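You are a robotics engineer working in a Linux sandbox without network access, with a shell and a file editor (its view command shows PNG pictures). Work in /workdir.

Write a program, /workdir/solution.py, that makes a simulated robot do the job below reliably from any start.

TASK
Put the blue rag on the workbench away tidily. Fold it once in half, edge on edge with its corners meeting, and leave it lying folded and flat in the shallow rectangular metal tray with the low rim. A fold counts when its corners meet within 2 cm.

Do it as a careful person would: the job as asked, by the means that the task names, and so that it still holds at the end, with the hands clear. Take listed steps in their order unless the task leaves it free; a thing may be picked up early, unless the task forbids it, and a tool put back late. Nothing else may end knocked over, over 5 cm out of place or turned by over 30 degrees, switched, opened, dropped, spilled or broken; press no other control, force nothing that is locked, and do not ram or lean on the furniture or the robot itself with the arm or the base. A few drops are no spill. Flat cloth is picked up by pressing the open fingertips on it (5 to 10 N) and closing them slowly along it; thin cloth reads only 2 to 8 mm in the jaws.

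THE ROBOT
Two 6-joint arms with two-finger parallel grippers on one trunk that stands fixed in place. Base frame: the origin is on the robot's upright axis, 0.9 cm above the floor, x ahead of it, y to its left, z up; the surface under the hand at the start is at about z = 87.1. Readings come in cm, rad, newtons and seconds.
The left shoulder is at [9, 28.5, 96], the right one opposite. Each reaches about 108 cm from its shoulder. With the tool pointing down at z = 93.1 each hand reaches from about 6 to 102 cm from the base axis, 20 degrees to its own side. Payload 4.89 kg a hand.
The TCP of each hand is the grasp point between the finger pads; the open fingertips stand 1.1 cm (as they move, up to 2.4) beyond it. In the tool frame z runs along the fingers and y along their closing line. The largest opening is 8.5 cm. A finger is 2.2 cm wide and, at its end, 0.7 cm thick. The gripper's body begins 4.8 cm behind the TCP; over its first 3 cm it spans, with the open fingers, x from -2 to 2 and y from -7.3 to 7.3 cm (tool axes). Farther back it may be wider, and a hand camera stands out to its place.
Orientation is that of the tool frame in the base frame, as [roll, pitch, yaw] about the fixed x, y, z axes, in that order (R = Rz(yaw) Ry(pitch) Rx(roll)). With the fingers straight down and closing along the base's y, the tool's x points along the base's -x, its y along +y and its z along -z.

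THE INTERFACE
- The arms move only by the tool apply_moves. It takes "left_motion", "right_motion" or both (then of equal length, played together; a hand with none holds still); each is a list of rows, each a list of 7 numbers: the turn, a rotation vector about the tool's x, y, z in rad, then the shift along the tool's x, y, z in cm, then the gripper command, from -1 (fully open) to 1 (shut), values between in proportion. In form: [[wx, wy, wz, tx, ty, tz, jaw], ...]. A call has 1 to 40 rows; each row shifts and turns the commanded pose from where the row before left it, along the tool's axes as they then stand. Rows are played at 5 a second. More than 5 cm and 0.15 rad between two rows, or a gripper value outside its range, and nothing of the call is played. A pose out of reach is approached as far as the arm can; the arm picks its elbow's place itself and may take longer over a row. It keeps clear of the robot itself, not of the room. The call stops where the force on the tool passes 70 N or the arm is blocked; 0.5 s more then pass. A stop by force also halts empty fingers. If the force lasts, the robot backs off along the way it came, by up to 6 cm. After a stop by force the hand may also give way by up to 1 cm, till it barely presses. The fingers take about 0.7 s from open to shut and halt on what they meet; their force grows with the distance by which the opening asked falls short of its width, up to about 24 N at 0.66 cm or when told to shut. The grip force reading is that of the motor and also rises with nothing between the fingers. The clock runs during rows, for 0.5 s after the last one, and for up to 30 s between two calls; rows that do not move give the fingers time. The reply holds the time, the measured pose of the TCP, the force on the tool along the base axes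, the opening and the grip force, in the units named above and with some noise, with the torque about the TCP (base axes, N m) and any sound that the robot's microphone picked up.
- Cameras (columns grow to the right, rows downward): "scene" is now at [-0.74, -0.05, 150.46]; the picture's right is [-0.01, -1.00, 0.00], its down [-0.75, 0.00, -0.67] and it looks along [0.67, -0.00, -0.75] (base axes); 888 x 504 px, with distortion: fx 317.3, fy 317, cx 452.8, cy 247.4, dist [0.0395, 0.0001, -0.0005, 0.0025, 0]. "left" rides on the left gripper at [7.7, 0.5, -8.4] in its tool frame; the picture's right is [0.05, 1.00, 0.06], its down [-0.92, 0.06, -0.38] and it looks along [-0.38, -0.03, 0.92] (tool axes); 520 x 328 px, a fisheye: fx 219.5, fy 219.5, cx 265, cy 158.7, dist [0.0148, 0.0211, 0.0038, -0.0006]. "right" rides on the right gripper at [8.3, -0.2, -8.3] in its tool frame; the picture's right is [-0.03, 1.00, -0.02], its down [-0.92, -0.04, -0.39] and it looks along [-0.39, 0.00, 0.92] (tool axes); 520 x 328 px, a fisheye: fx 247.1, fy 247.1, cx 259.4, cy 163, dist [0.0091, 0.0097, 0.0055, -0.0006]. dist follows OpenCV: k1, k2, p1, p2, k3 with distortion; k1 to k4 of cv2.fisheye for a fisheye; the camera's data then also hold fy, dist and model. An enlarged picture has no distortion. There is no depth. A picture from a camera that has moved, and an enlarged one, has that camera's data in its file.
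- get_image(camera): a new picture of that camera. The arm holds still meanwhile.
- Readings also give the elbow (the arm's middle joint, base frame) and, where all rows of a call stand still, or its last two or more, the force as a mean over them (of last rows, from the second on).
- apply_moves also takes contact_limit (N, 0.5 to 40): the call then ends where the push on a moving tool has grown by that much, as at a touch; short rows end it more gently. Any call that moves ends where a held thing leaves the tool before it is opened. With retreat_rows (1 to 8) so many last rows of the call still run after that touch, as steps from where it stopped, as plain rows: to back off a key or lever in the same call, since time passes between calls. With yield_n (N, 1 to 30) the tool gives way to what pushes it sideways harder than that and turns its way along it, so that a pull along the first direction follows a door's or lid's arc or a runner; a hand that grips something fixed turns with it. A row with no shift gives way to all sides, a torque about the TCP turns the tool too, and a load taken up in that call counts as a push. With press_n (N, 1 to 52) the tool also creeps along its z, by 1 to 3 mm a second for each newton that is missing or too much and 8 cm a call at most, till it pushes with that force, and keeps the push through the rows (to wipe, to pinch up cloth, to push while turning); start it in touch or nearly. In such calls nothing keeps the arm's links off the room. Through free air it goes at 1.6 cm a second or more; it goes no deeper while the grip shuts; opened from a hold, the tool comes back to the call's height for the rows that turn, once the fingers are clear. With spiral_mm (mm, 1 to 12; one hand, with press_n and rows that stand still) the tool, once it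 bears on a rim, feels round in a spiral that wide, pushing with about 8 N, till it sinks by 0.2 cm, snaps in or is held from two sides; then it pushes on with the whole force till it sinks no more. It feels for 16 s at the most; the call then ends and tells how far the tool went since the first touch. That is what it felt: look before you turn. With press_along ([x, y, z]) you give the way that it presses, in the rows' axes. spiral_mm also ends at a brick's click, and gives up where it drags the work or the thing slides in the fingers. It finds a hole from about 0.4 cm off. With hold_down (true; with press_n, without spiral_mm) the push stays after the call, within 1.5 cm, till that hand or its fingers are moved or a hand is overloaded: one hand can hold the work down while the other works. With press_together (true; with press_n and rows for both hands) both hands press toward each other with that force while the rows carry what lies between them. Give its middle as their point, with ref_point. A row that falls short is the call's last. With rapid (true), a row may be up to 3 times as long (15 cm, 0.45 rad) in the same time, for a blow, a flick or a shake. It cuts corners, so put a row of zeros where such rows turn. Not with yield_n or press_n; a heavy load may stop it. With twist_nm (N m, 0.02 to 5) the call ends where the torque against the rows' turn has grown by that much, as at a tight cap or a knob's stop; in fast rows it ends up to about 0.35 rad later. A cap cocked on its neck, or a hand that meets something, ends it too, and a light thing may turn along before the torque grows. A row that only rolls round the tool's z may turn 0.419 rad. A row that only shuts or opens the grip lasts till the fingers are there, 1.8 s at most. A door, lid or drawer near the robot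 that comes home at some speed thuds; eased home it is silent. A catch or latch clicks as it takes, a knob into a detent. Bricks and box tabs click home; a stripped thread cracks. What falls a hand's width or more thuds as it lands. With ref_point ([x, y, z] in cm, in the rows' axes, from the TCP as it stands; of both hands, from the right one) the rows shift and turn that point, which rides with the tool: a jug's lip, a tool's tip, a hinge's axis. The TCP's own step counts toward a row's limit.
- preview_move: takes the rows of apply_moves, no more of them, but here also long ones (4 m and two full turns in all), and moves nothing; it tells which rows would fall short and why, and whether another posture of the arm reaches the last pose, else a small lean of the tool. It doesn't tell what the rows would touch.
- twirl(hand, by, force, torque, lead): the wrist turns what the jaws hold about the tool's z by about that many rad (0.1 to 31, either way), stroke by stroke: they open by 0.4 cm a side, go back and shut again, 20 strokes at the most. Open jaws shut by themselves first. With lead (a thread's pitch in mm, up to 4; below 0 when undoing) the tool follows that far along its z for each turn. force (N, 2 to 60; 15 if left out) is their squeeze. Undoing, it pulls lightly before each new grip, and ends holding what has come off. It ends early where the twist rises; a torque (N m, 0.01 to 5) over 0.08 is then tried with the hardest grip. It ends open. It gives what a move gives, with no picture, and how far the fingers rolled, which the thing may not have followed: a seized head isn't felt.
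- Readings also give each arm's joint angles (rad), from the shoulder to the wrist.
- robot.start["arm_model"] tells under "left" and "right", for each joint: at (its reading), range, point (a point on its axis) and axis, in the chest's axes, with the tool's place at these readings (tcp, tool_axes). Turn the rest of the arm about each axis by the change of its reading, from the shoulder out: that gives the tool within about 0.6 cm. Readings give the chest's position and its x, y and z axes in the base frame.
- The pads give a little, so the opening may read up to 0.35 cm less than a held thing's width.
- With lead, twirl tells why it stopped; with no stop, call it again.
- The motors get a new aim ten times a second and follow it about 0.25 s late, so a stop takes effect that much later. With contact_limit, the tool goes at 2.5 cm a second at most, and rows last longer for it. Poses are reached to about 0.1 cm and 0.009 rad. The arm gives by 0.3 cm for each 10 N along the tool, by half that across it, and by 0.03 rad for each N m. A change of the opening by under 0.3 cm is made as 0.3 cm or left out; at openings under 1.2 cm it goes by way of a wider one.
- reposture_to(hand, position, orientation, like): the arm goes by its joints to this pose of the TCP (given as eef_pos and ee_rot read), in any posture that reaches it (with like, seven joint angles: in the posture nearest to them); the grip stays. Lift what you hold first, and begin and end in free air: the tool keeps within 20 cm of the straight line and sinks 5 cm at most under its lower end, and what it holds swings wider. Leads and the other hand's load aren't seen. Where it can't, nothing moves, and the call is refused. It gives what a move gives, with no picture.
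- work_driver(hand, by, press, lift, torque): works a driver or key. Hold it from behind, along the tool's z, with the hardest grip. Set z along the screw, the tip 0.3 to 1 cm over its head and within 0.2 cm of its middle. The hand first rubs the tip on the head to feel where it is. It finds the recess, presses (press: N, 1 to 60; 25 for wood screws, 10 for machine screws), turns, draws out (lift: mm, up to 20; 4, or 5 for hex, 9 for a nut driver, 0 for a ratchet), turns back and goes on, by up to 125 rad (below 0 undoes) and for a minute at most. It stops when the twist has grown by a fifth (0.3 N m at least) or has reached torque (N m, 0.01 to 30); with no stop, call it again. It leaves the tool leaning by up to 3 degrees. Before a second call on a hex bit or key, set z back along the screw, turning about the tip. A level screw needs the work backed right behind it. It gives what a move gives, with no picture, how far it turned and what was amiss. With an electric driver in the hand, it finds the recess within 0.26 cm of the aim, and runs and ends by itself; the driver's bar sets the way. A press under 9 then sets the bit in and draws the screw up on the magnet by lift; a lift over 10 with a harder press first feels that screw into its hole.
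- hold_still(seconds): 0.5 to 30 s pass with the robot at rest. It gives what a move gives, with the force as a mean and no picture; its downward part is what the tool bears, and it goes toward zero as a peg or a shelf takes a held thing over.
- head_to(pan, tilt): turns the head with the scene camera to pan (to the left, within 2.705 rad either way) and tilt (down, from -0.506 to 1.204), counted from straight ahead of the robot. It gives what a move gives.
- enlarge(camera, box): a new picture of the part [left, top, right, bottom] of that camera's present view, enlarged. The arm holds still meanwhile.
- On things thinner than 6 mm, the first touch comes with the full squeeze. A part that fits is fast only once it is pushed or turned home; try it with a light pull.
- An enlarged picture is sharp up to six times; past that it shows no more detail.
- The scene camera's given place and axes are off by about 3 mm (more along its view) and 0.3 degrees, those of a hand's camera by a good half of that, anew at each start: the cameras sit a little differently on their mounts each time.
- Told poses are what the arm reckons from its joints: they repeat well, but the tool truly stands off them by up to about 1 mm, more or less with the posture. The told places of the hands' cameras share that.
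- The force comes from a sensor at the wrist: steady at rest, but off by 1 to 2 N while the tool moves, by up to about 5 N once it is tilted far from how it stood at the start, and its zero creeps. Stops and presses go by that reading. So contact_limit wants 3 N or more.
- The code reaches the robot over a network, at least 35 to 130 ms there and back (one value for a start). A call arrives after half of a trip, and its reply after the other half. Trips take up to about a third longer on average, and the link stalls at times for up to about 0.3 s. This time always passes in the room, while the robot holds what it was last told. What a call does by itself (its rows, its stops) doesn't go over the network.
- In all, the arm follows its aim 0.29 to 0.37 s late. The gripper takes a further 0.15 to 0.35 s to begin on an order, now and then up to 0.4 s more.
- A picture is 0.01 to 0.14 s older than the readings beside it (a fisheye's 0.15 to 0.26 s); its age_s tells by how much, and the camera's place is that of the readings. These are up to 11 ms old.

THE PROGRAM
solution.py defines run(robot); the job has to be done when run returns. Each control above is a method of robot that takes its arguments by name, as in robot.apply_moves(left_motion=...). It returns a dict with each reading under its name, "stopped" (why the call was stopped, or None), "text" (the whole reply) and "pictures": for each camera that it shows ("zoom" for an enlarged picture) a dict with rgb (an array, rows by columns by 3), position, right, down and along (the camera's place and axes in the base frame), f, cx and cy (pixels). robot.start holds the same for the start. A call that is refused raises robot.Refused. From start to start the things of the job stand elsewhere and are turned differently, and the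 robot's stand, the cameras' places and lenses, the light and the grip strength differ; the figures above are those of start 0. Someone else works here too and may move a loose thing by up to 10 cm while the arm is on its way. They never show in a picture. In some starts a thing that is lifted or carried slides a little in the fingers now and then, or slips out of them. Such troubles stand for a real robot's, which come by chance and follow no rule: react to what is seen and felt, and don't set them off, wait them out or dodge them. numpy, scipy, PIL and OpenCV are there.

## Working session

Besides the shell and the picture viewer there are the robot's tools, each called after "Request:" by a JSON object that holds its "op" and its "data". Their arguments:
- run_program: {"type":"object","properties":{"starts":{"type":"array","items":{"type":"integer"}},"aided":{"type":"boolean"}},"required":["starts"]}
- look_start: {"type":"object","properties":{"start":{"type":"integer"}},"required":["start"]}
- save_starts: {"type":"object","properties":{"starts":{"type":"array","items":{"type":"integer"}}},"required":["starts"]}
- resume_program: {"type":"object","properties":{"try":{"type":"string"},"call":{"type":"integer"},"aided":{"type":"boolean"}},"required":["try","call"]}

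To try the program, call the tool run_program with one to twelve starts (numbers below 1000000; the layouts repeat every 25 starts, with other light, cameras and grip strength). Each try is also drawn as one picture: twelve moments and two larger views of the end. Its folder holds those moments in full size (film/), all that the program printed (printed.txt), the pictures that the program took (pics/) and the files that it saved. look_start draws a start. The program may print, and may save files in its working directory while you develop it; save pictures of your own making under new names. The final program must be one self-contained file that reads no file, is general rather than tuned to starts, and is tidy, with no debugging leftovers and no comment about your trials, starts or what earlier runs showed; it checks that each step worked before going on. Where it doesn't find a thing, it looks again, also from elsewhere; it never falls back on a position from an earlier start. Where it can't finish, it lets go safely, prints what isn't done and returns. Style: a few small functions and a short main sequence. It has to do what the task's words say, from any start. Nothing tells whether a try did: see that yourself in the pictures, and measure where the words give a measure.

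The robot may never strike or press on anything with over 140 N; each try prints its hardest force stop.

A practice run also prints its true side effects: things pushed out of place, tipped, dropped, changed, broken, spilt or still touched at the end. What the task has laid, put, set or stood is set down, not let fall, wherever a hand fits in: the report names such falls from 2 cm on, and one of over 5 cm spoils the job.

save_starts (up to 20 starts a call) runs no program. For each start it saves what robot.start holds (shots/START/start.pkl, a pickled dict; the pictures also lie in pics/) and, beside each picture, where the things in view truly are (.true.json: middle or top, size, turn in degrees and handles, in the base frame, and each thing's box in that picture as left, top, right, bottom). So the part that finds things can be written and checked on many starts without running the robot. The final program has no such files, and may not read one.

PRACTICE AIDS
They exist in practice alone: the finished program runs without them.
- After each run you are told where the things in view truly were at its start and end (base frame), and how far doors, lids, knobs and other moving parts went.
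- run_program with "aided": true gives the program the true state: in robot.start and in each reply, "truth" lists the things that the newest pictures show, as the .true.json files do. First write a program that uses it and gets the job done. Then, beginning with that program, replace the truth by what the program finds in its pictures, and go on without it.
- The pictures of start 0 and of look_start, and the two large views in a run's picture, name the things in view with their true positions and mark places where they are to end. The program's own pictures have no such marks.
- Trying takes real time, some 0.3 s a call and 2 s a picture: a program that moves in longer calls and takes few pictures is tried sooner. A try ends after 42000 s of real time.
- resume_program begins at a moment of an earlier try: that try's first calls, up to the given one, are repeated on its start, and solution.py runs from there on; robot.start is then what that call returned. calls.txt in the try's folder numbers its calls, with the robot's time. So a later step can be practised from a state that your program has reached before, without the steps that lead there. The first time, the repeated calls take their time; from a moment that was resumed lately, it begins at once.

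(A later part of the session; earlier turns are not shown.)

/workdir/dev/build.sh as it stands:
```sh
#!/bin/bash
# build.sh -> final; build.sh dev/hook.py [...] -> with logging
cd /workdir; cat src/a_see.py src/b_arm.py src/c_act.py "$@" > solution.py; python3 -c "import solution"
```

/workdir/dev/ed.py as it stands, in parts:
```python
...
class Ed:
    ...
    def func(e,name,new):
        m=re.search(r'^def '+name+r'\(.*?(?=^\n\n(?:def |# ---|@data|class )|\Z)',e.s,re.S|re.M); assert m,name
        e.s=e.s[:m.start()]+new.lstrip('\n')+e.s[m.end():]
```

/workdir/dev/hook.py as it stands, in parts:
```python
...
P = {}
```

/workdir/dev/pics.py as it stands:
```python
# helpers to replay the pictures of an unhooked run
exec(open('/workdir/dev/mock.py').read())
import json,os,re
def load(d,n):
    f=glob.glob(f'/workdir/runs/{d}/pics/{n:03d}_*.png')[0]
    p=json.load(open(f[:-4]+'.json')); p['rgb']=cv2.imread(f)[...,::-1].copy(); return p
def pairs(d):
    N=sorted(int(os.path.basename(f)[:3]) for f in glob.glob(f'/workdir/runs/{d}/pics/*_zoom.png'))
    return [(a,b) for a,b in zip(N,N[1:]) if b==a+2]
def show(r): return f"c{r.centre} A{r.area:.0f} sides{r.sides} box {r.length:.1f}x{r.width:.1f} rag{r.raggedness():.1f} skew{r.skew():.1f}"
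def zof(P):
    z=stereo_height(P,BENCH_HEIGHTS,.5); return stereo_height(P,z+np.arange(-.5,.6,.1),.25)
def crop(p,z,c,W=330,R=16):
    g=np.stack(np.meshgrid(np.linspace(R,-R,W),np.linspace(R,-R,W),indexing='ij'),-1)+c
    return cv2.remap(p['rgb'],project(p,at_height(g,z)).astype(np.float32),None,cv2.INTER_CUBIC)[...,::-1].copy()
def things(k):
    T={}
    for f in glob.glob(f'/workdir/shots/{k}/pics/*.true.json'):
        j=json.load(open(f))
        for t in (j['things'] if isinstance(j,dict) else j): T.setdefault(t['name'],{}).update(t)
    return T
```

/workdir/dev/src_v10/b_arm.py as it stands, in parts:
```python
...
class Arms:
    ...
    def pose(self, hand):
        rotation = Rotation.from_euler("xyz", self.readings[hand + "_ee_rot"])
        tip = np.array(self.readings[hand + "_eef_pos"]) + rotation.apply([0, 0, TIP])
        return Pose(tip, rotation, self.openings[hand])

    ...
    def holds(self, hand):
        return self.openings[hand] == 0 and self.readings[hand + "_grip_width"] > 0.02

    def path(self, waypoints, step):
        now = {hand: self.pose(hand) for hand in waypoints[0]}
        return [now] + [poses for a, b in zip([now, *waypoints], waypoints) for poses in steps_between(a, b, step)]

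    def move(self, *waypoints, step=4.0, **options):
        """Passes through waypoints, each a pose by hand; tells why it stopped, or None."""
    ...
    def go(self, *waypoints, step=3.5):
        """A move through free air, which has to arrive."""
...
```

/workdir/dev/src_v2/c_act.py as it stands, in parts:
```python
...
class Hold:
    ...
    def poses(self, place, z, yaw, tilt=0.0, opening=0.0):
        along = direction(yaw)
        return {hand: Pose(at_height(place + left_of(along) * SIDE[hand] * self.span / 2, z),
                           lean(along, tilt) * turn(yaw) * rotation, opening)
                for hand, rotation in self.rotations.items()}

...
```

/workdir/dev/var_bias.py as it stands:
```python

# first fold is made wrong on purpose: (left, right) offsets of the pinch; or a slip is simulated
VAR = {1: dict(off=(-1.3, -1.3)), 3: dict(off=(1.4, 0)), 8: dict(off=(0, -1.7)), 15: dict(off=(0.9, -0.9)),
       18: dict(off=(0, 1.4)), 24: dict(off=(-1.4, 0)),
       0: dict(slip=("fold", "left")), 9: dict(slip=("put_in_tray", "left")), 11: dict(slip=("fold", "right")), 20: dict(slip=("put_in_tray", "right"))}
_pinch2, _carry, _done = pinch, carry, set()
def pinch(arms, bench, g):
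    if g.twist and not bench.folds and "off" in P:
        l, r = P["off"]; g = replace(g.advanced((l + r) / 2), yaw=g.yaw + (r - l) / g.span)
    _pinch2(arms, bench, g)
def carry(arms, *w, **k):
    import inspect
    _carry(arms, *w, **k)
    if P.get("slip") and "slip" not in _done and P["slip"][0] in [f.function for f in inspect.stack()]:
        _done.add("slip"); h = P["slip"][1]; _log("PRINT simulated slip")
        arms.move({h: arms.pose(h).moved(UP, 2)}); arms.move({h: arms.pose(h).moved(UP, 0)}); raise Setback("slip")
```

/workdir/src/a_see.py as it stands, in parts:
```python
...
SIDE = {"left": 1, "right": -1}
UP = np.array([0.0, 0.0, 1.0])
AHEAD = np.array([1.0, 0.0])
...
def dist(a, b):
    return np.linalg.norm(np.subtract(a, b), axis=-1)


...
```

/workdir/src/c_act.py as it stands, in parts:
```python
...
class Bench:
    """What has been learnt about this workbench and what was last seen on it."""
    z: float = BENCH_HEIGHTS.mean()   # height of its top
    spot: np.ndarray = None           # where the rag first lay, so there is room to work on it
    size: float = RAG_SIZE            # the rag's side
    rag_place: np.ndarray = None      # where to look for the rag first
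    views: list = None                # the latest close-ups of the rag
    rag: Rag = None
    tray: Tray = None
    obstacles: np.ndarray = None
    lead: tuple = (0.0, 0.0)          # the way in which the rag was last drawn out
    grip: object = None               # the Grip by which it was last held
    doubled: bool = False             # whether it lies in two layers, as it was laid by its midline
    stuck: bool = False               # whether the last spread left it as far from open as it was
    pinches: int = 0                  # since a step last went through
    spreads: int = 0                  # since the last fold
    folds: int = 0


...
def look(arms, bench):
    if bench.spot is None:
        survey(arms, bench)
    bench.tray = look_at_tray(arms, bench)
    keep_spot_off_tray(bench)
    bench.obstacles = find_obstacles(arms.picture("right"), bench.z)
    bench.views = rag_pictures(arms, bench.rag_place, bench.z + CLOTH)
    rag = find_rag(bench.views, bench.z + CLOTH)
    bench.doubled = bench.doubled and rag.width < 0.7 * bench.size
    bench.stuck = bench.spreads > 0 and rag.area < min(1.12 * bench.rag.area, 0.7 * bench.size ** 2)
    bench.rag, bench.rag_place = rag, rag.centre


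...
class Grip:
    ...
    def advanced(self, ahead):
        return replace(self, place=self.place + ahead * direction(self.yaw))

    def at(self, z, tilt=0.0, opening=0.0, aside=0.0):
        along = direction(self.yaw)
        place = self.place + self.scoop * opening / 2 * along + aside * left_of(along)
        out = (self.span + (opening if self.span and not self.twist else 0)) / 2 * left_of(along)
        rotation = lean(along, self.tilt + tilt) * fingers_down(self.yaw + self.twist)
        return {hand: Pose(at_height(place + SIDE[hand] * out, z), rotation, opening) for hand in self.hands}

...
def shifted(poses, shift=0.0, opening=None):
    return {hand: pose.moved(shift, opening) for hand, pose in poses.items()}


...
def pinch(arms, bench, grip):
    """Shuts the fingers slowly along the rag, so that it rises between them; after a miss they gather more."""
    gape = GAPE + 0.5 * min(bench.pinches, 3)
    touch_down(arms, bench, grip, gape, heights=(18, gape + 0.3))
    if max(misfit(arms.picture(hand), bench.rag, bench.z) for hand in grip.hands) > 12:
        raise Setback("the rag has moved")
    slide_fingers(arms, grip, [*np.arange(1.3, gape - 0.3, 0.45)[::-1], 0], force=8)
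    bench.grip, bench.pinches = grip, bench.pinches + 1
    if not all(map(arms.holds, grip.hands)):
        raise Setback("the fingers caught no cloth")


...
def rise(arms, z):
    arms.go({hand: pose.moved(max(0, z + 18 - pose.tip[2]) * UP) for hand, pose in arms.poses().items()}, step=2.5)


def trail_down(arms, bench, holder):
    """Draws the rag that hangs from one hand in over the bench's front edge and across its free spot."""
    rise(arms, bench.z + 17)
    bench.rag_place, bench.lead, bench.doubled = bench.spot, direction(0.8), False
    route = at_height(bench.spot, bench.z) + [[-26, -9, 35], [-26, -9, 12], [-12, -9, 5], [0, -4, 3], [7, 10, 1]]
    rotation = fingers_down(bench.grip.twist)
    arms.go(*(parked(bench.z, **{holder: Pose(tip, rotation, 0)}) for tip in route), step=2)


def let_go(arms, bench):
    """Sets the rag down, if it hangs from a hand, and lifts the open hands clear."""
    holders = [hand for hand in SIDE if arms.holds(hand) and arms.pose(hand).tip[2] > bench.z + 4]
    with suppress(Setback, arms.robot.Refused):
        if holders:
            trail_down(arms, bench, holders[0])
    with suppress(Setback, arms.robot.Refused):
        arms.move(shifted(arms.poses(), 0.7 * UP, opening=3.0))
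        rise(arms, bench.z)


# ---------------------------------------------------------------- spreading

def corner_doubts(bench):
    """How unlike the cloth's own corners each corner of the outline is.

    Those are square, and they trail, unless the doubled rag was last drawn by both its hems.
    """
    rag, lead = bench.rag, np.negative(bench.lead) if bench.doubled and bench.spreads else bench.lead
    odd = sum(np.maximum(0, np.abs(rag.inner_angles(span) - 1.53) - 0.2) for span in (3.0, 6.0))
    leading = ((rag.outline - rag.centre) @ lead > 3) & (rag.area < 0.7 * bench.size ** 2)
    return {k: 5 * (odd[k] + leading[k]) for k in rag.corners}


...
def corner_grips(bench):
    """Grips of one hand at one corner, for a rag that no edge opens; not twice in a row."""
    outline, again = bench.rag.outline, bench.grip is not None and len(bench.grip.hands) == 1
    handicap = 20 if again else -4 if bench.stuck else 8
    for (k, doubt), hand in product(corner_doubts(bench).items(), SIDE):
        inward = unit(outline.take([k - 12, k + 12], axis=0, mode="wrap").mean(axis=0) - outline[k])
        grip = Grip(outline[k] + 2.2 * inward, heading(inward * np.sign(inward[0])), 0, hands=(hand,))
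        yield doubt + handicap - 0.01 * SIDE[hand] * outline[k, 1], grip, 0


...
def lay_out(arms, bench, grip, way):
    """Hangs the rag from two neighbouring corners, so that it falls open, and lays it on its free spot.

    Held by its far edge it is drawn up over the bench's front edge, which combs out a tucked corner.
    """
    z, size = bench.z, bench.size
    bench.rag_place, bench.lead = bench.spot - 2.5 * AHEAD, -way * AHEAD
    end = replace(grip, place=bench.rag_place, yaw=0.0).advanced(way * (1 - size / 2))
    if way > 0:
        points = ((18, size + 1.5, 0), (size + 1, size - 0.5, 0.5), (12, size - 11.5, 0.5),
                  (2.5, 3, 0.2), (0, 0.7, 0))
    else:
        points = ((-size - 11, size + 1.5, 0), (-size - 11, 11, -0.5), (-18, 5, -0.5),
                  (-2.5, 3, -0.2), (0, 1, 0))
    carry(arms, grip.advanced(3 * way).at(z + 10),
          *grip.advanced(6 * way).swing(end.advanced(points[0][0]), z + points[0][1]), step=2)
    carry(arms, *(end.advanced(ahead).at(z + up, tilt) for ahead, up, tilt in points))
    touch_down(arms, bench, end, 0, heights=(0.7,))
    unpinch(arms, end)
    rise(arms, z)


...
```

Request:
{"op": "run_program", "data": {"starts": [325,326,328,333,334,336,340,343,345,349], "aided": true}}

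```text
start 325: the program ran to its end; ended at 671 s after 360 calls; force stops 0; side effects: none; picture: runs/030_start325/film.png
truly, at the start (base frame, cm): blue rag middle [72.2, 10.3, 87.1], its own corners [[61.4, -3.4, 87.1], [85.2, -0.8, 87.2], [82.7, 23.3, 87.1], [58.9, 20.6, 87.2]], 100% lying open; hatch lid pan top [75.8, -22.5, 87.2], turned -3.0 degrees; rough welded bracket middle [59.8, 48.4, 87.7], turned 4.0 degrees; hatch lid pan middle [75.8, -22.5, 87.9], turned -3.0 degrees; sander switch middle [77.8, 54.8, 91.3], turned to -0.0 degrees (shut 0.0, open 36.0); sanding disc middle [88.3, 56.2, 99.6], turned to 0.0 degrees (shut 0.0, open 360.0); rough welded bracket middle [66.5, 67.4, 87.7], turned 44.0 degrees; parts scale middle [97.9, 26.6, 88.0], turned -91.0 degrees
truly, at the end (base frame, cm): blue rag middle [76.0, -21.9, 87.8], its own corners [[88.5, -17.2, 87.8], [65.5, -15.7, 88.1], [64.3, -16.4, 87.9], [87.3, -16.8, 87.6]], 52% lying open; hatch lid pan top [75.8, -22.5, 87.2], turned -3.0 degrees; hatch lid pan middle [75.8, -22.5, 87.9], turned -3.0 degrees; hand brush middle [99.7, -14.1, 90.9], turned 7.0 degrees; parts bin middle [100.4, 1.1, 93.3], turned -90.0 degrees
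truly, parts that move: sander switch turns from 0 (shut) to 36 (open) degrees: -0 at the start, -0 to -0 on the way, -0 at the end; sanding disc turns from 0 (shut) to 360 (open) degrees: 0 at the start, 0 to 0 on the way, 0 at the end; parts scale tare button slides from 0 (shut) to 2 (open) mm: -0 at the start, -0 to -0 on the way, -0 at the end; right workbench drawer slides from 0 (shut) to 385 (open) mm: 0 at the start, 0 to 0 on the way, 0 at the end
Setback: slip
The rag lies folded in the tray.

start 326: the program ran to its end; ended at 247 s after 129 calls; force stops 0; side effects: none; picture: runs/030_start326/film.png
truly, at the start (base frame, cm): blue rag middle [73.1, -4.6, 88.0], its own corners [[60.1, -16.3, 88.0], [83.9, -17.7, 88.0], [85.6, 6.4, 88.0], [61.7, 7.8, 88.1]], 100% lying open; hatch lid pan top [70.7, -35.1, 88.1], turned -10.0 degrees; hatch lid pan middle [70.7, -35.1, 88.7], turned -10.0 degrees; rough welded bracket middle [66.9, 36.2, 88.6], turned -19.0 degrees; rough welded bracket middle [77.5, 45.0, 88.6], turned 5.0 degrees; sander switch middle [86.2, 38.3, 92.2], turned to -0.0 degrees (shut 0.0, open 36.0)
truly, at the end (base frame, cm): blue rag middle [70.2, -35.6, 88.7], its own corners [[83.5, -32.3, 88.4], [82.6, -32.0, 88.7], [59.8, -28.0, 88.4], [60.1, -28.5, 88.4]], 51% lying open; hatch lid pan top [70.7, -35.1, 88.1], turned -10.0 degrees; hatch lid pan middle [70.7, -35.1, 88.7], turned -10.0 degrees; hand brush middle [96.2, -31.0, 91.8], turned -2.0 degrees
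truly, parts that move: sander switch turns from 0 (shut) to 36 (open) degrees: -0 at the start, -0 to -0 on the way, -0 at the end; parts scale tare button slides from 0 (shut) to 2 (open) mm: -0 at the start, -0 to -0 on the way, -0 at the end; sanding disc turns from 0 (shut) to 360 (open) degrees: 0 at the start, 0 to 0 on the way, 0 at the end; right workbench drawer slides from 0 (shut) to 385 (open) mm: 0 at the start, 0 to 0 on the way, 0 at the end
The rag lies folded in the tray.

start 328: the program ran to its end; ended at 319 s after 200 calls; force stops 0; side effects: none; picture: runs/030_start328/film.png
truly, at the start (base frame, cm): blue rag middle [74.3, 13.7, 89.0], its own corners [[63.7, -0.2, 89.0], [87.4, 2.9, 89.1], [84.5, 26.9, 89.0], [60.8, 23.7, 89.1]], 100% lying open; hatch lid pan top [78.0, -17.4, 89.1], turned 3.0 degrees; hatch lid pan middle [78.0, -17.4, 89.8], turned 3.0 degrees; rough welded bracket middle [67.9, 53.4, 89.6], turned -12.0 degrees
truly, at the end (base frame, cm): blue rag middle [78.2, -17.3, 89.7], its own corners [[89.7, -11.5, 91.2], [67.7, -13.2, 89.6], [66.1, -12.3, 89.7], [89.6, -10.9, 89.5]], 52% lying open; hatch lid pan top [78.0, -17.4, 89.1], turned 3.0 degrees; hatch lid pan middle [78.0, -17.4, 89.8], turned 3.0 degrees; hand brush middle [102.0, -7.4, 92.8], turned 9.0 degrees
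truly, parts that move: parts scale tare button slides from 0 (shut) to 2 (open) mm: -0 at the start, -0 to -0 on the way, -0 at the end; sanding disc turns from 0 (shut) to 360 (open) degrees: 0 at the start, 0 to 0 on the way, 0 at the end; sander switch turns from 0 (shut) to 36 (open) degrees: -0 at the start, -0 to -0 on the way, -0 at the end; right workbench drawer slides from 0 (shut) to 385 (open) mm: 0 at the start, 0 to 0 on the way, 0 at the end
Setback: the fingers caught no cloth
Setback: the fingers caught no cloth
Setback: the fingers caught no cloth
The rag lies folded in the tray.

start 333: the program ran to its end; ended at 706 s after 384 calls; force stops 0; side effects: none; picture: runs/030_start333/film.png
truly, at the start (base frame, cm): blue rag middle [78.8, 13.6, 88.1], its own corners [[68.2, -0.4, 88.1], [91.9, 2.7, 88.1], [89.0, 26.7, 88.1], [65.3, 23.7, 88.2]], 100% lying open; hatch lid pan top [83.1, -13.7, 88.2], turned 10.0 degrees; hatch lid pan middle [83.1, -13.7, 88.8], turned 10.0 degrees; rough welded bracket middle [70.8, 51.0, 88.7], turned 75.0 degrees
truly, at the end (base frame, cm): blue rag middle [82.8, -13.4, 88.9], its own corners [[70.1, -9.6, 88.5], [71.0, -10.2, 88.5], [93.4, -6.6, 89.4], [93.0, -6.5, 89.6]], 50% lying open; hatch lid pan top [83.1, -13.7, 88.2], turned 10.0 degrees; hatch lid pan middle [83.1, -13.7, 88.8], turned 10.0 degrees; hand brush middle [106.1, -3.5, 91.9], turned 8.0 degrees
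truly, parts that move: parts scale tare button slides from 0 (shut) to 2 (open) mm: -0 at the start, -0 to -0 on the way, -0 at the end; sanding disc turns from 0 (shut) to 360 (open) degrees: 0 at the start, 0 to 0 on the way, 0 at the end; sander switch turns from 0 (shut) to 36 (open) degrees: -0 at the start, -0 to -0 on the way, -0 at the end; right workbench drawer slides from 0 (shut) to 385 (open) mm: 0 at the start, 0 to 0 on the way, 0 at the end
The rag lies folded in the tray.

start 334: the program ran to its end; ended at 706 s after 384 calls; force stops 0; side effects: none; picture: runs/030_start334/film.png
truly, at the start (base frame, cm): blue rag middle [78.0, 1.3, 87.8], its own corners [[65.9, -11.3, 87.8], [89.8, -11.0, 87.8], [89.6, 13.2, 87.8], [65.7, 12.8, 87.8]], 100% lying open; hatch lid pan top [73.4, -28.9, 87.9], turned -79.0 degrees; rough welded bracket middle [70.4, 36.5, 88.3], turned 64.0 degrees; hatch lid pan middle [73.4, -28.9, 88.5], turned -79.0 degrees
truly, at the end (base frame, cm): blue rag middle [77.1, 1.9, 88.0], its own corners [[65.0, -10.1, 88.0], [88.1, -9.5, 88.2], [88.4, 13.3, 88.1], [68.4, 11.1, 89.7]], 94% lying open; hatch lid pan top [73.4, -28.9, 87.9], turned -79.0 degrees; hatch lid pan middle [73.4, -28.9, 88.5], turned -79.0 degrees; parts scale tare button middle [98.0, 6.3, 89.6], slid to -0.0 (shut 0.0, open 0.2); rough welded bracket middle [70.4, 36.5, 88.3], turned 64.0 degrees; parts bin middle [105.5, -9.7, 93.9], turned -80.0 degrees; parts scale middle [104.8, 13.9, 88.6], turned -75.0 degrees; hand brush middle [103.0, -24.7, 91.6], turned 2.0 degrees; sanding disc middle [98.4, 45.4, 100.2], turned to 0.0 degrees (shut 0.0, open 360.0); sander switch middle [87.8, 45.0, 92.0], turned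 to -0.0 degrees (shut 0.0, open 36.0)
truly, parts that move: sanding disc turns from 0 (shut) to 360 (open) degrees: 0 at the start, 0 to 0 on the way, 0 at the end; sander switch turns from 0 (shut) to 36 (open) degrees: -0 at the start, -0 to -0 on the way, -0 at the end; parts scale tare button slides from 0 (shut) to 2 (open) mm: -0 at the start, -0 to -0 on the way, -0 at the end; right workbench drawer slides from 0 (shut) to 385 (open) mm: 0 at the start, 0 to 0 on the way, 0 at the end
Setback: slip
Setback: a hand met something above the rag
Not done: the rag is not lying folded in the tray.

start 336: the program ran to its end; ended at 696 s after 394 calls; force stops 0; side effects: rag has a corner folded over; picture: runs/030_start336/film.png
truly, at the start (base frame, cm): blue rag middle [77.1, -0.1, 88.1], its own corners [[64.6, -12.4, 88.1], [88.5, -12.8, 88.1], [89.1, 11.4, 88.1], [65.2, 11.8, 88.1]], 100% lying open; hatch lid pan top [74.4, -27.6, 88.2], turned 6.0 degrees; hatch lid pan middle [74.4, -27.6, 88.8], turned 6.0 degrees; rough welded bracket middle [71.5, 41.5, 88.6], turned -2.0 degrees; sander switch middle [88.3, 43.2, 92.3], turned to -0.0 degrees (shut 0.0, open 36.0); rough welded bracket middle [78.5, 58.7, 88.6], turned -6.0 degrees; sanding disc middle [98.9, 43.3, 100.5], turned to 0.0 degrees (shut 0.0, open 360.0); parts scale tare button middle [98.9, 15.9, 89.9], slid to -0.0 (shut 0.0, open 0.2)
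truly, at the end (base frame, cm): blue rag middle [74.8, 1.7, 88.6], its own corners [[70.7, -2.6, 88.2], [60.2, -2.7, 88.1], [71.5, -2.4, 88.9], [85.8, 8.7, 88.1]], 42% lying open; hatch lid pan top [74.4, -27.6, 88.2], turned 6.0 degrees; hatch lid pan middle [74.4, -27.6, 88.8], turned 6.0 degrees; parts scale tare button middle [98.9, 15.9, 89.9], slid to -0.0 (shut 0.0, open 0.2); rough welded bracket middle [71.5, 41.5, 88.6], turned -2.0 degrees; hand brush middle [101.7, -19.8, 91.9], turned 0.0 degrees; parts bin middle [104.8, -2.1, 94.2], turned -103.0 degrees; sander switch middle [88.3, 43.2, 92.3], turned to -0.0 degrees (shut 0.0, open 36.0); sanding disc middle [98.9, 43.3, 100.5], turned to 0.0 degrees (shut 0.0, open 360.0)
truly, parts that move: sander switch turns from 0 (shut) to 36 (open) degrees: -0 at the start, -0 to -0 on the way, -0 at the end; sanding disc turns from 0 (shut) to 360 (open) degrees: 0 at the start, 0 to 0 on the way, 0 at the end; parts scale tare button slides from 0 (shut) to 2 (open) mm: -0 at the start, -0 to -0 on the way, -0 at the end; right workbench drawer slides from 0 (shut) to 385 (open) mm: 0 at the start, 0 to 0 on the way, 0 at the end
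Setback: slip
Not done: the rag is not lying folded in the tray.

start 340: the program ran to its end; ended at 661 s after 400 calls; force stops 0; side effects: none; picture: runs/030_start340/film.png
truly, at the start (base frame, cm): blue rag middle [74.9, 5.1, 88.1], its own corners [[63.6, -8.3, 88.1], [87.4, -6.5, 88.1], [85.7, 17.6, 88.1], [61.9, 15.8, 88.2]], 100% lying open; hatch lid pan top [70.7, -27.7, 88.2], turned -163.0 degrees; hatch lid pan middle [70.7, -27.7, 88.8], turned -163.0 degrees; rough welded bracket middle [72.5, 41.4, 88.7], turned -30.0 degrees; sander switch middle [81.9, 49.3, 92.3], turned to -0.0 degrees (shut 0.0, open 36.0); rough welded bracket middle [63.6, 63.0, 88.7], turned -43.0 degrees; sanding disc middle [92.4, 50.4, 100.5], turned to 0.0 degrees (shut 0.0, open 360.0); hand brush middle [101.4, -17.3, 91.9], turned 6.0 degrees
truly, at the end (base frame, cm): blue rag middle [65.2, 5.2, 88.3], its own corners [[69.5, 18.9, 88.2], [71.2, 15.6, 88.5], [69.0, -7.9, 88.4], [72.2, -4.3, 88.2]], 52% lying open; hatch lid pan top [70.7, -27.7, 88.2], turned -163.0 degrees; hatch lid pan middle [70.7, -27.7, 88.8], turned -163.0 degrees; rough welded bracket middle [72.5, 41.4, 88.7], turned -30.0 degrees; parts scale tare button middle [98.1, 15.8, 89.9], slid to -0.0 (shut 0.0, open 0.2)
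truly, parts that move: sander switch turns from 0 (shut) to 36 (open) degrees: -0 at the start, -0 to -0 on the way, -0 at the end; sanding disc turns from 0 (shut) to 360 (open) degrees: 0 at the start, 0 to 0 on the way, 0 at the end; parts scale tare button slides from 0 (shut) to 2 (open) mm: -0 at the start, -0 to -0 on the way, -0 at the end; right workbench drawer slides from 0 (shut) to 385 (open) mm: 0 at the start, 0 to 0 on the way, 0 at the end
Setback: stopped in row 4 (right hand): the held thing left the tool; the commanded pose is now the measured one
Not done: the rag is not lying folded in the tray.

start 343: the program ran to its end; ended at 407 s after 229 calls; force stops 0; side effects: none; picture: runs/030_start343/film.png
truly, at the start (base frame, cm): blue rag middle [75.6, -6.5, 87.7], its own corners [[62.8, -18.5, 87.7], [86.7, -19.4, 87.7], [87.9, 4.7, 87.7], [64.0, 5.7, 87.7]], 100% lying open; hatch lid pan top [64.8, -35.0, 87.8], turned -88.0 degrees; hatch lid pan middle [64.8, -35.0, 88.4], turned -88.0 degrees; rough welded bracket middle [70.0, 38.2, 88.2], turned -10.0 degrees; hand brush middle [98.9, -36.2, 91.5], turned -1.0 degrees; parts bin middle [104.2, -21.6, 93.8], turned -95.0 degrees; sander switch middle [87.9, 36.6, 91.9], turned to -0.0 degrees (shut 0.0, open 36.0); rough welded bracket middle [73.3, 52.1, 88.2], turned 2.0 degrees
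truly, at the end (base frame, cm): blue rag middle [64.2, -35.3, 88.5], its own corners [[58.7, -46.8, 90.1], [58.6, -24.6, 90.6], [58.5, -24.3, 88.8], [58.7, -46.7, 88.6]], 49% lying open; hatch lid pan top [64.8, -35.0, 87.8], turned -88.0 degrees; hatch lid pan middle [64.8, -35.0, 88.4], turned -88.0 degrees
truly, parts that move: sander switch turns from 0 (shut) to 36 (open) degrees: -0 at the start, -0 to -0 on the way, -0 at the end; parts scale tare button slides from 0 (shut) to 2 (open) mm: -0 at the start, -0 to -0 on the way, -0 at the end; sanding disc turns from 0 (shut) to 360 (open) degrees: 0 at the start, 0 to 0 on the way, 0 at the end; right workbench drawer slides from 0 (shut) to 385 (open) mm: 0 at the start, 0 to 0 on the way, 0 at the end
The rag lies folded in the tray.

start 345: the program ran to its end; ended at 668 s after 389 calls; force stops 0; side effects: none; picture: runs/030_start345/film.png
truly, at the start (base frame, cm): blue rag middle [72.8, -5.6, 88.0], its own corners [[59.7, -17.2, 88.0], [83.5, -18.8, 88.0], [85.4, 5.2, 88.0], [61.6, 6.9, 88.1]], 100% lying open; hatch lid pan top [62.8, -38.4, 88.1], turned -36.0 degrees; hatch lid pan middle [62.8, -38.4, 88.7], turned -36.0 degrees; rough welded bracket middle [68.3, 38.2, 88.6], turned 2.0 degrees
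truly, at the end (base frame, cm): blue rag middle [75.0, -7.0, 88.4], its own corners [[75.4, -14.8, 88.1], [68.0, -20.2, 88.0], [63.3, 1.1, 89.5], [83.6, 6.0, 89.2]], 75% lying open; hatch lid pan top [62.8, -38.4, 88.1], turned -36.0 degrees; parts bin middle [99.0, -15.8, 94.2], turned -81.0 degrees; parts scale tare button middle [95.8, 4.4, 89.8], slid to -0.0 (shut 0.0, open 0.2); hatch lid pan middle [62.8, -38.4, 88.7], turned -36.0 degrees; hand brush middle [97.9, -30.0, 91.8], turned -3.0 degrees; sanding disc middle [96.9, 36.6, 100.4], turned to 0.0 degrees (shut 0.0, open 360.0); parts scale middle [104.7, 9.4, 88.8], turned -93.0 degrees; sander switch middle [86.3, 37.1, 92.2], turned to -0.0 degrees (shut 0.0, open 36.0); rough welded bracket middle [68.3, 38.2, 88.6], turned 2.0 degrees
truly, parts that move: parts scale tare button slides from 0 (shut) to 2 (open) mm: -0 at the start, -0 to -0 on the way, -0 at the end; sander switch turns from 0 (shut) to 36 (open) degrees: -0 at the start, -0 to -0 on the way, -0 at the end; sanding disc turns from 0 (shut) to 360 (open) degrees: 0 at the start, 0 to 0 on the way, 0 at the end; right workbench drawer slides from 0 (shut) to 385 (open) mm: 0 at the start, 0 to 0 on the way, 0 at the end
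Setback: slip
Setback: stopped in row 4 (left hand): the held thing left the tool; the commanded pose is now the measured one
Setback: the fingers caught no cloth
Setback: the fingers caught no cloth
Not done: the rag is not lying folded in the tray.

start 349: the program ran to its end; ended at 505 s after 283 calls; force stops 0; side effects: none; picture: runs/030_start349/film.png
truly, at the start (base frame, cm): blue rag middle [79.3, 6.0, 87.4], its own corners [[67.8, -7.2, 87.4], [91.7, -5.8, 87.5], [90.4, 18.3, 87.4], [66.6, 16.9, 87.5]], 100% lying open; hatch lid pan top [78.4, -23.2, 87.5], turned -87.0 degrees; rough welded bracket middle [75.8, 43.8, 88.0], turned -29.0 degrees; sander switch middle [87.2, 50.1, 91.6], turned to -0.0 degrees (shut 0.0, open 36.0); rough welded bracket middle [68.9, 58.4, 88.0], turned -13.0 degrees; sanding disc middle [97.7, 51.0, 99.9], turned to 0.0 degrees (shut 0.0, open 360.0); hatch lid pan middle [78.4, -23.2, 88.2], turned -87.0 degrees; parts scale tare button middle [101.4, 26.5, 89.3], slid to -0.0 (shut 0.0, open 0.2)
truly, at the end (base frame, cm): blue rag middle [77.8, -23.1, 88.2], its own corners [[72.0, -35.2, 88.5], [71.9, -12.6, 89.3], [72.3, -12.2, 89.2], [73.5, -34.2, 88.6]], 49% lying open; hatch lid pan top [78.4, -23.2, 87.5], turned -87.0 degrees; hatch lid pan middle [78.4, -23.2, 88.2], turned -87.0 degrees; hand brush middle [105.5, -19.5, 91.2], turned 5.0 degrees
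truly, parts that move: sander switch turns from 0 (shut) to 36 (open) degrees: -0 at the start, -0 to -0 on the way, -0 at the end; sanding disc turns from 0 (shut) to 360 (open) degrees: 0 at the start, 0 to 0 on the way, 0 at the end; parts scale tare button slides from 0 (shut) to 2 (open) mm: -0 at the start, -0 to -0 on the way, -0 at the end; right workbench drawer slides from 0 (shut) to 385 (open) mm: 0 at the start, 0 to 0 on the way, 0 at the end
Setback: stopped in row 4 (left hand): the held thing left the tool; the commanded pose is now the measured one
The rag lies folded in the tray.
```

```bash
cd /workdir; cp -r src dev/src_v11; N=9 W=170 python3 dev/seq2.py 030_start334 030_start336 030_start345 030_start325
```

```text
(no output)
```

View /workdir/dev/s.png

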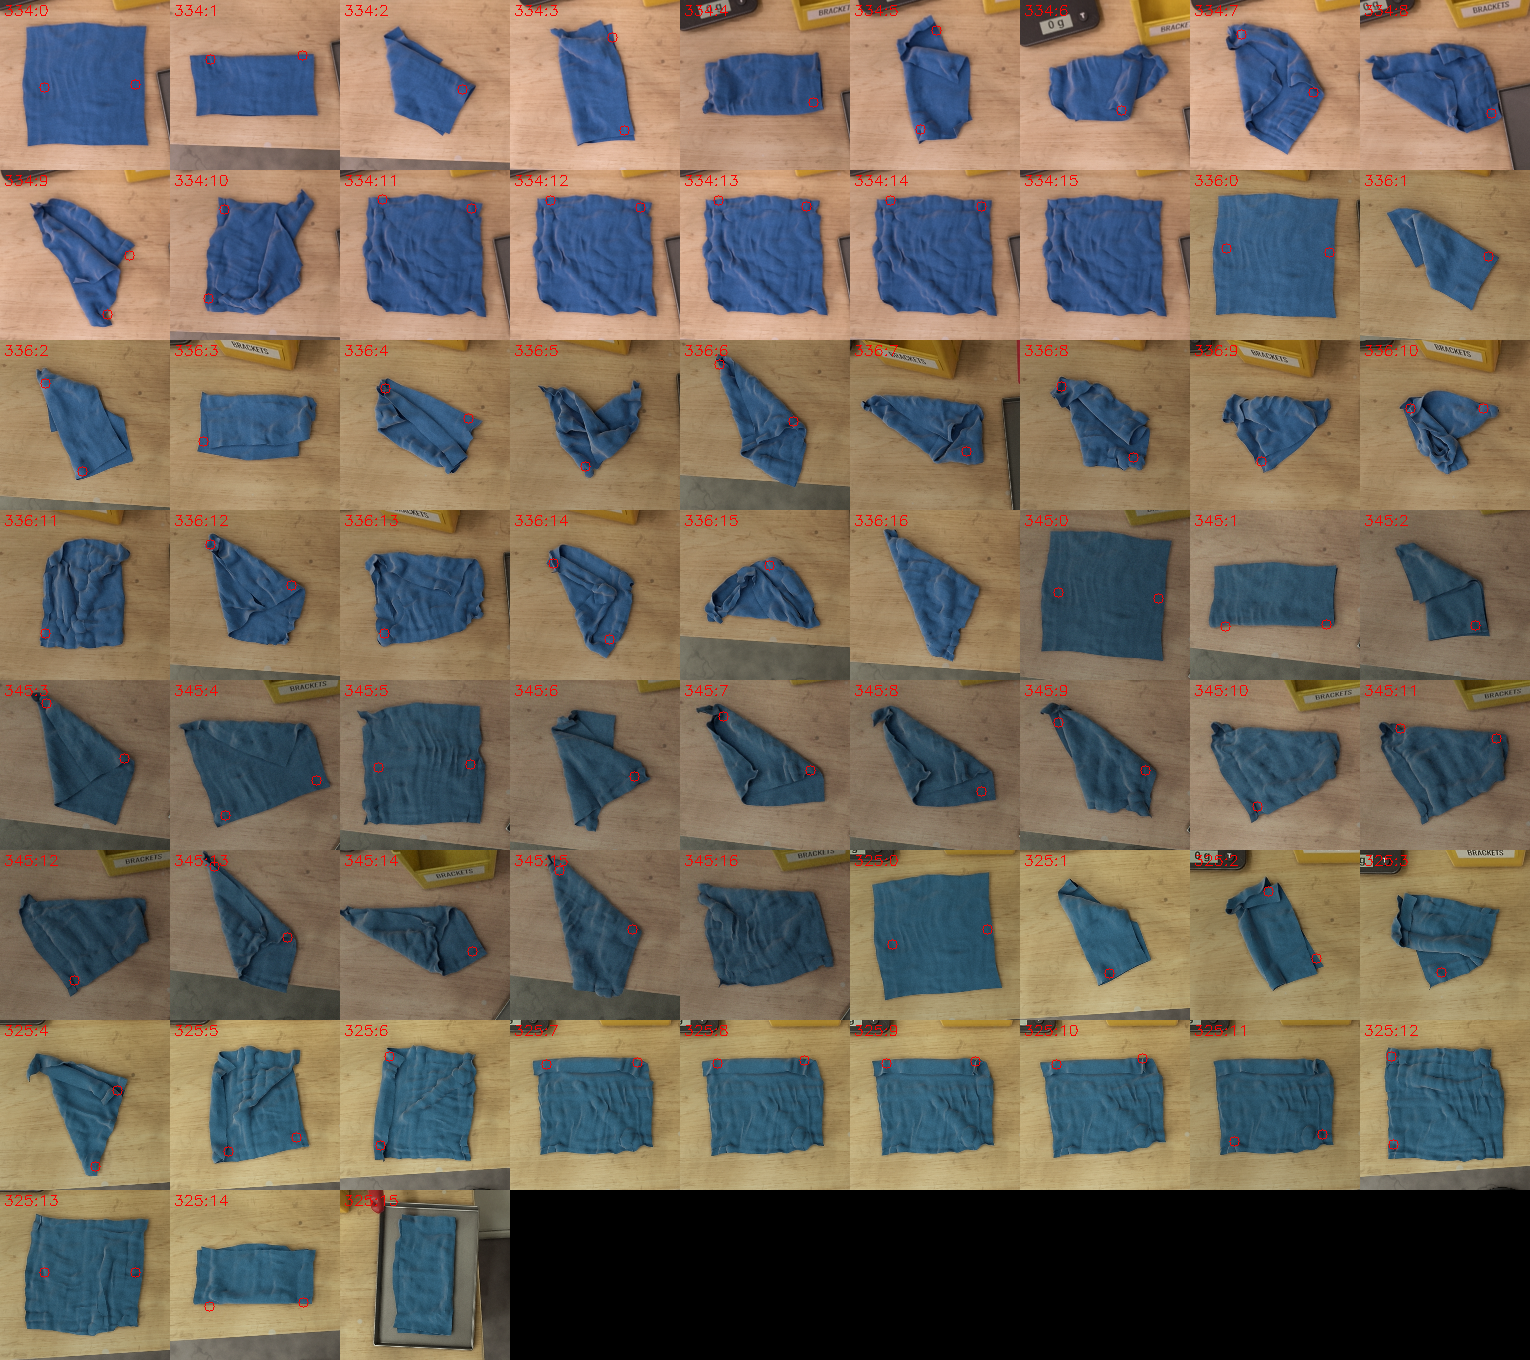

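```bash
cd /workdir; N=10 W=150 python3 dev/seq2.py 030_start333:1-16 030_start340:1-16 030_start343:1-12 030_start349:1-12 030_start328:1-12
```

```text
(no output)
```

View /workdir/dev/s.png

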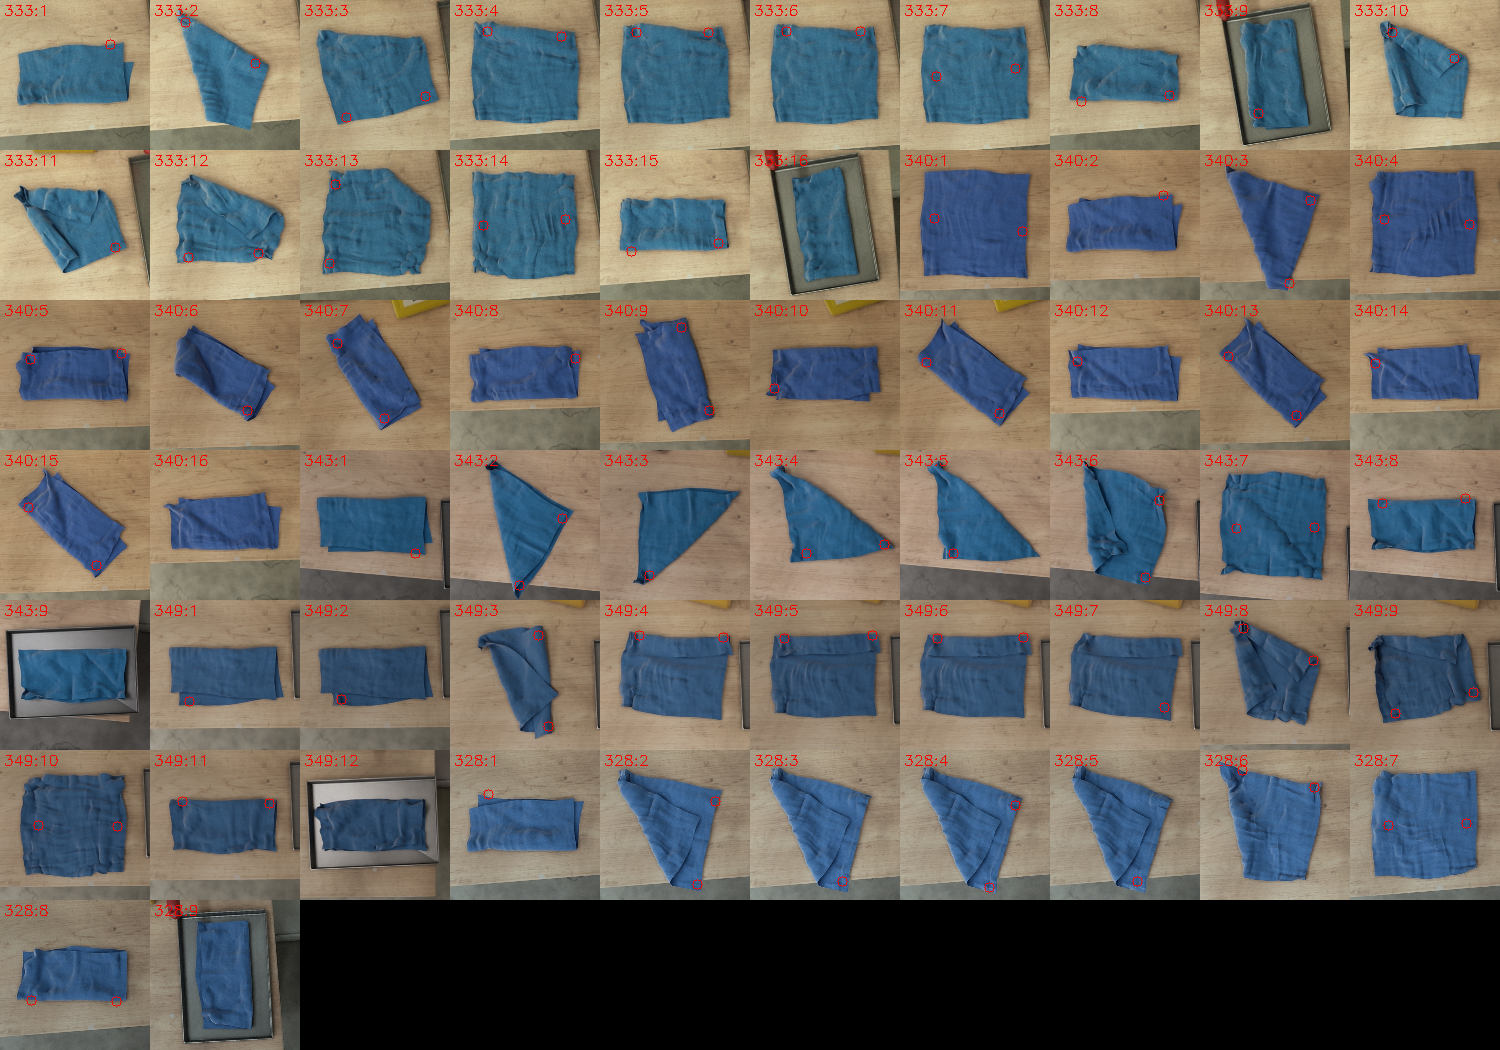

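```bash
cd /workdir; python3 - <<'EOF'
import sys; sys.path.insert(0,'dev'); from ed import Ed
with Ed('src/c_act.py') as e:
    e.rep("rag.area < min(1.12 * bench.rag.area, 0.7 * bench.size ** 2)","rag.area < 1.12 * bench.rag.area")
    e.rep("& (rag.area < 0.7 * bench.size ** 2)","& (bench.spreads > 1 or rag.area < 0.7 * bench.size ** 2)")
    e.rep('"""Grips of one hand at one corner, for a rag that no edge opens; not twice in a row."""','"""Grips of one hand at one corner, for a heap that no edge opens; not twice in a row."""')
    e.rep("handicap = 20 if again else -4 if bench.stuck else 8","handicap = 20 if again or bench.rag.area > 0.57 * bench.size ** 2 else -4 if bench.stuck else 8\n    bite = 1.5 + 0.3 * bench.pinches")
    e.rep("outline[k] + 2.2 * inward","outline[k] + bite * inward")
    e.rep("min(bench.pinches, 3)","bench.pinches",0)
    e.rep("bench.grip, bench.pinches = grip, bench.pinches + 1","bench.grip, bench.pinches = grip, min(bench.pinches + 1, 3)")
    e.rep("# since a step last went through","# since a step last went through, counted up to three")
    e.rep("[0, -4, 3], [7, 10, 1]]","[2, -5, 3], [8.5, 13, 1]]")
    e.func('let_go','''
def let_go(arms, bench):
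    """Sets the rag down, where it was taken if it has barely left there, and lifts the open hands clear."""
    holders = [hand for hand in SIDE if arms.holds(hand) and arms.pose(hand).tip[2] > bench.z + 3]
    with suppress(Setback, arms.robot.Refused):
        for holder in holders[:1]:
            taken = bench.grip.at(bench.z + 1)
            if holder in taken and dist(arms.pose(holder).tip, taken[holder].tip) < 11:
                arms.go(taken, step=1.3)
            else:
                trail_down(arms, bench, holder)
    with suppress(Setback, arms.robot.Refused):
        arms.move(shifted(arms.poses(), 0.7 * UP, opening=3.0))
        rise(arms, bench.z)
''')
    e.rep('''    bench.rag_place, bench.lead = bench.spot - 2.5 * AHEAD, -way * AHEAD
    end = replace(grip, place=bench.rag_place, yaw=0.0)''','''    middle = bench.spot - 2.5 * AHEAD
    end = replace(grip, place=middle, yaw=0.0)''')
    e.rep('''    carry(arms, *(end.advanced(ahead)''','''    bench.rag_place, bench.lead = middle, -way * AHEAD
    carry(arms, *(end.advanced(ahead)''')
EOF
OMP_NUM_THREADS=1 OPENBLAS_NUM_THREADS=1 python3 dev/dry.py 2>&1 | sed -E 's/\[.*\]//' | awk '{print $1,($0~/ ok /?"ok":$0)}' | tr '\n' ';'; grep -h -B4 "left the tool" runs/030_start345/log.txt | cut -c1-230 | head -8; grep -E "^look c|^STAT" runs/030_start340/log.txt | sed -n '6,9p' | cut -c1-170;  grep -E "^look c|^STAT" runs/030_start333/log.txt | sed -n '10,13p' | cut -c1-170; dev/build.sh dev/hook.py dev/var_bias.py && echo built
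```

```text
0 ok;1 ok;2 ok;3 ok;4 ok;5 ok;6 ok;7 ok;8 ok;9 ok;10 ok;11 ok;12 ok;13 ok;14 ok;15 ok;16 ok;17 ok;18 ok;19 ok;20 ok;21 ok;22 ok;23 ok;24 ok;misfit 0.0
  142 t=236.7 n=11 {'press_n': 8} l[68.95, 3.55, 90.57] F[-0.8  0.7  8.4] w0.11 g41.4 r[69.19, -14.63, 90.52] F[0.3 1.8 7.4] w0.15 g40.2
  142 TRUE [[58.5, 6.3, 88.6], [77.9, 6.0, 90.4], [79.9, -17.2, 88.4], [58.9, -16.7, 88.0]] h2.4 0.88 MEET [19.5 21. ]
GRIP 0.11 0.15
  143 t=238.1 n=15  l[68.9, 3.61, 96.31] F[ 0.1  0.6 -0.5] w0.0 g32.8 r[69.15, -14.66, 96.26] F[ 0.3 -0.2 -0.1] w0.15 g41.1 stopped in row 4 (left hand): the held thing left the tool; the commanded pose is now the measured one
  143 TRUE [[57.9, 4.1, 88.8], [79.0, 3.5, 90.3], [77.0, -19.7, 88.2], [61.6, -18.6, 88.0]] h6.5 0.8 MEET [21.2 15.4]
PRINT Setback: stopped in row 4 (left hand): the held thing left the tool; the commanded pose is now the measured one
look c[72.4  2.8] A523 sides[22.7 20.9 22.  23.1] box 23.8x23.5 rag1.4 skew0.9 ang[ 90 121  92  93] open True folded False margin -33.5 z 88.3 size 23.9
look c[69.   4.6] A259 sides[11.2 19.4 11.7 23.5] box 24.4x11.7 rag2.0 skew0.7 ang[111 131  91  86] open False folded False margin -34.7 z 88.2 size 23.9
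STAT L [ 0.9 -2.3  2.8] R [-1.3 -2.1  2.5] h2.2
look c[73.3  7.4] A230 sides[11.4 19.3 10.3 19.8] box 23.1x12.0 rag2.5 skew3.6 ang[120  87 141 105 103 106] open False folded False margin -33.3 z 88.2 size 23.9
look c[72.7 13.6] A267 sides[ 9.9 22.  12.  23.4] box 23.9x12.5 rag1.0 skew0.6 ang[103 117  95 101] open False folded True margin -31.2 z 88.2 size 24.0
STAT L [-3.2  2.4  4.2] R [0.5 1.  1.1] h2.4
look c[ 82.9 -13.1] A287 sides[24.  11.7 21.9 12.7] box 24.8x12.8 rag1.2 skew1.8 ang[102  98 109  92] open False folded False margin 1.1 z 88.3 size 24.0
STAT L [-3.3  2.1  4. ] R [-1.1  1.   1.6] h1.7
built
```

```bash
cd /workdir; ls runs | tail -1; grep -c "simulated slip" solution.py; grep -n "8.5, 13, 1\|bite = \|handicap = " solution.py
```

```text
030_start349
1
736:    route = at_height(bench.spot, bench.z) + [[-26, -9, 35], [-26, -9, 12], [-12, -9, 5], [2, -5, 3], [8.5, 13, 1]]
772:    bite = 0.3 + 0.3 * bench.pinches if bench.doubled else 1.2   # only the layer that sticks out
786:    handicap = 20 if again or bench.rag.area > 0.57 * bench.size ** 2 else -4 if bench.stuck else 8
787:    bite = 1.5 + 0.3 * bench.pinches
940:    quad, bite = bench.rag.quad, 1.1 + 0.3 * bench.pinches
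```

```bash
cd /workdir; python3 - <<'EOF'
import sys; sys.path.insert(0,'dev'); from ed import Ed
with Ed('dev/var_bias.py') as e:
    e.rep('''0: dict(slip=("fold", "left")),''','''0: dict(slip=("fold", "left"), early=1), 6: dict(slip=("put_in_tray", "right"), early=1),''')
    e.rep('''    _carry(arms, *w, **k)
    if P.get("slip") and "slip" not in _done and P["slip"][0] in [f.function for f in inspect.stack()]:
''','''    due = P.get("slip") and "slip" not in _done and P["slip"][0] in [f.function for f in inspect.stack()]
    _carry(arms, *([shifted(arms.poses(), 4 * UP)] if due and P.get("early") else w), **k)
    if due:
''')
EOF
dev/build.sh dev/hook.py dev/var_bias.py && echo built
```

```text
built
```

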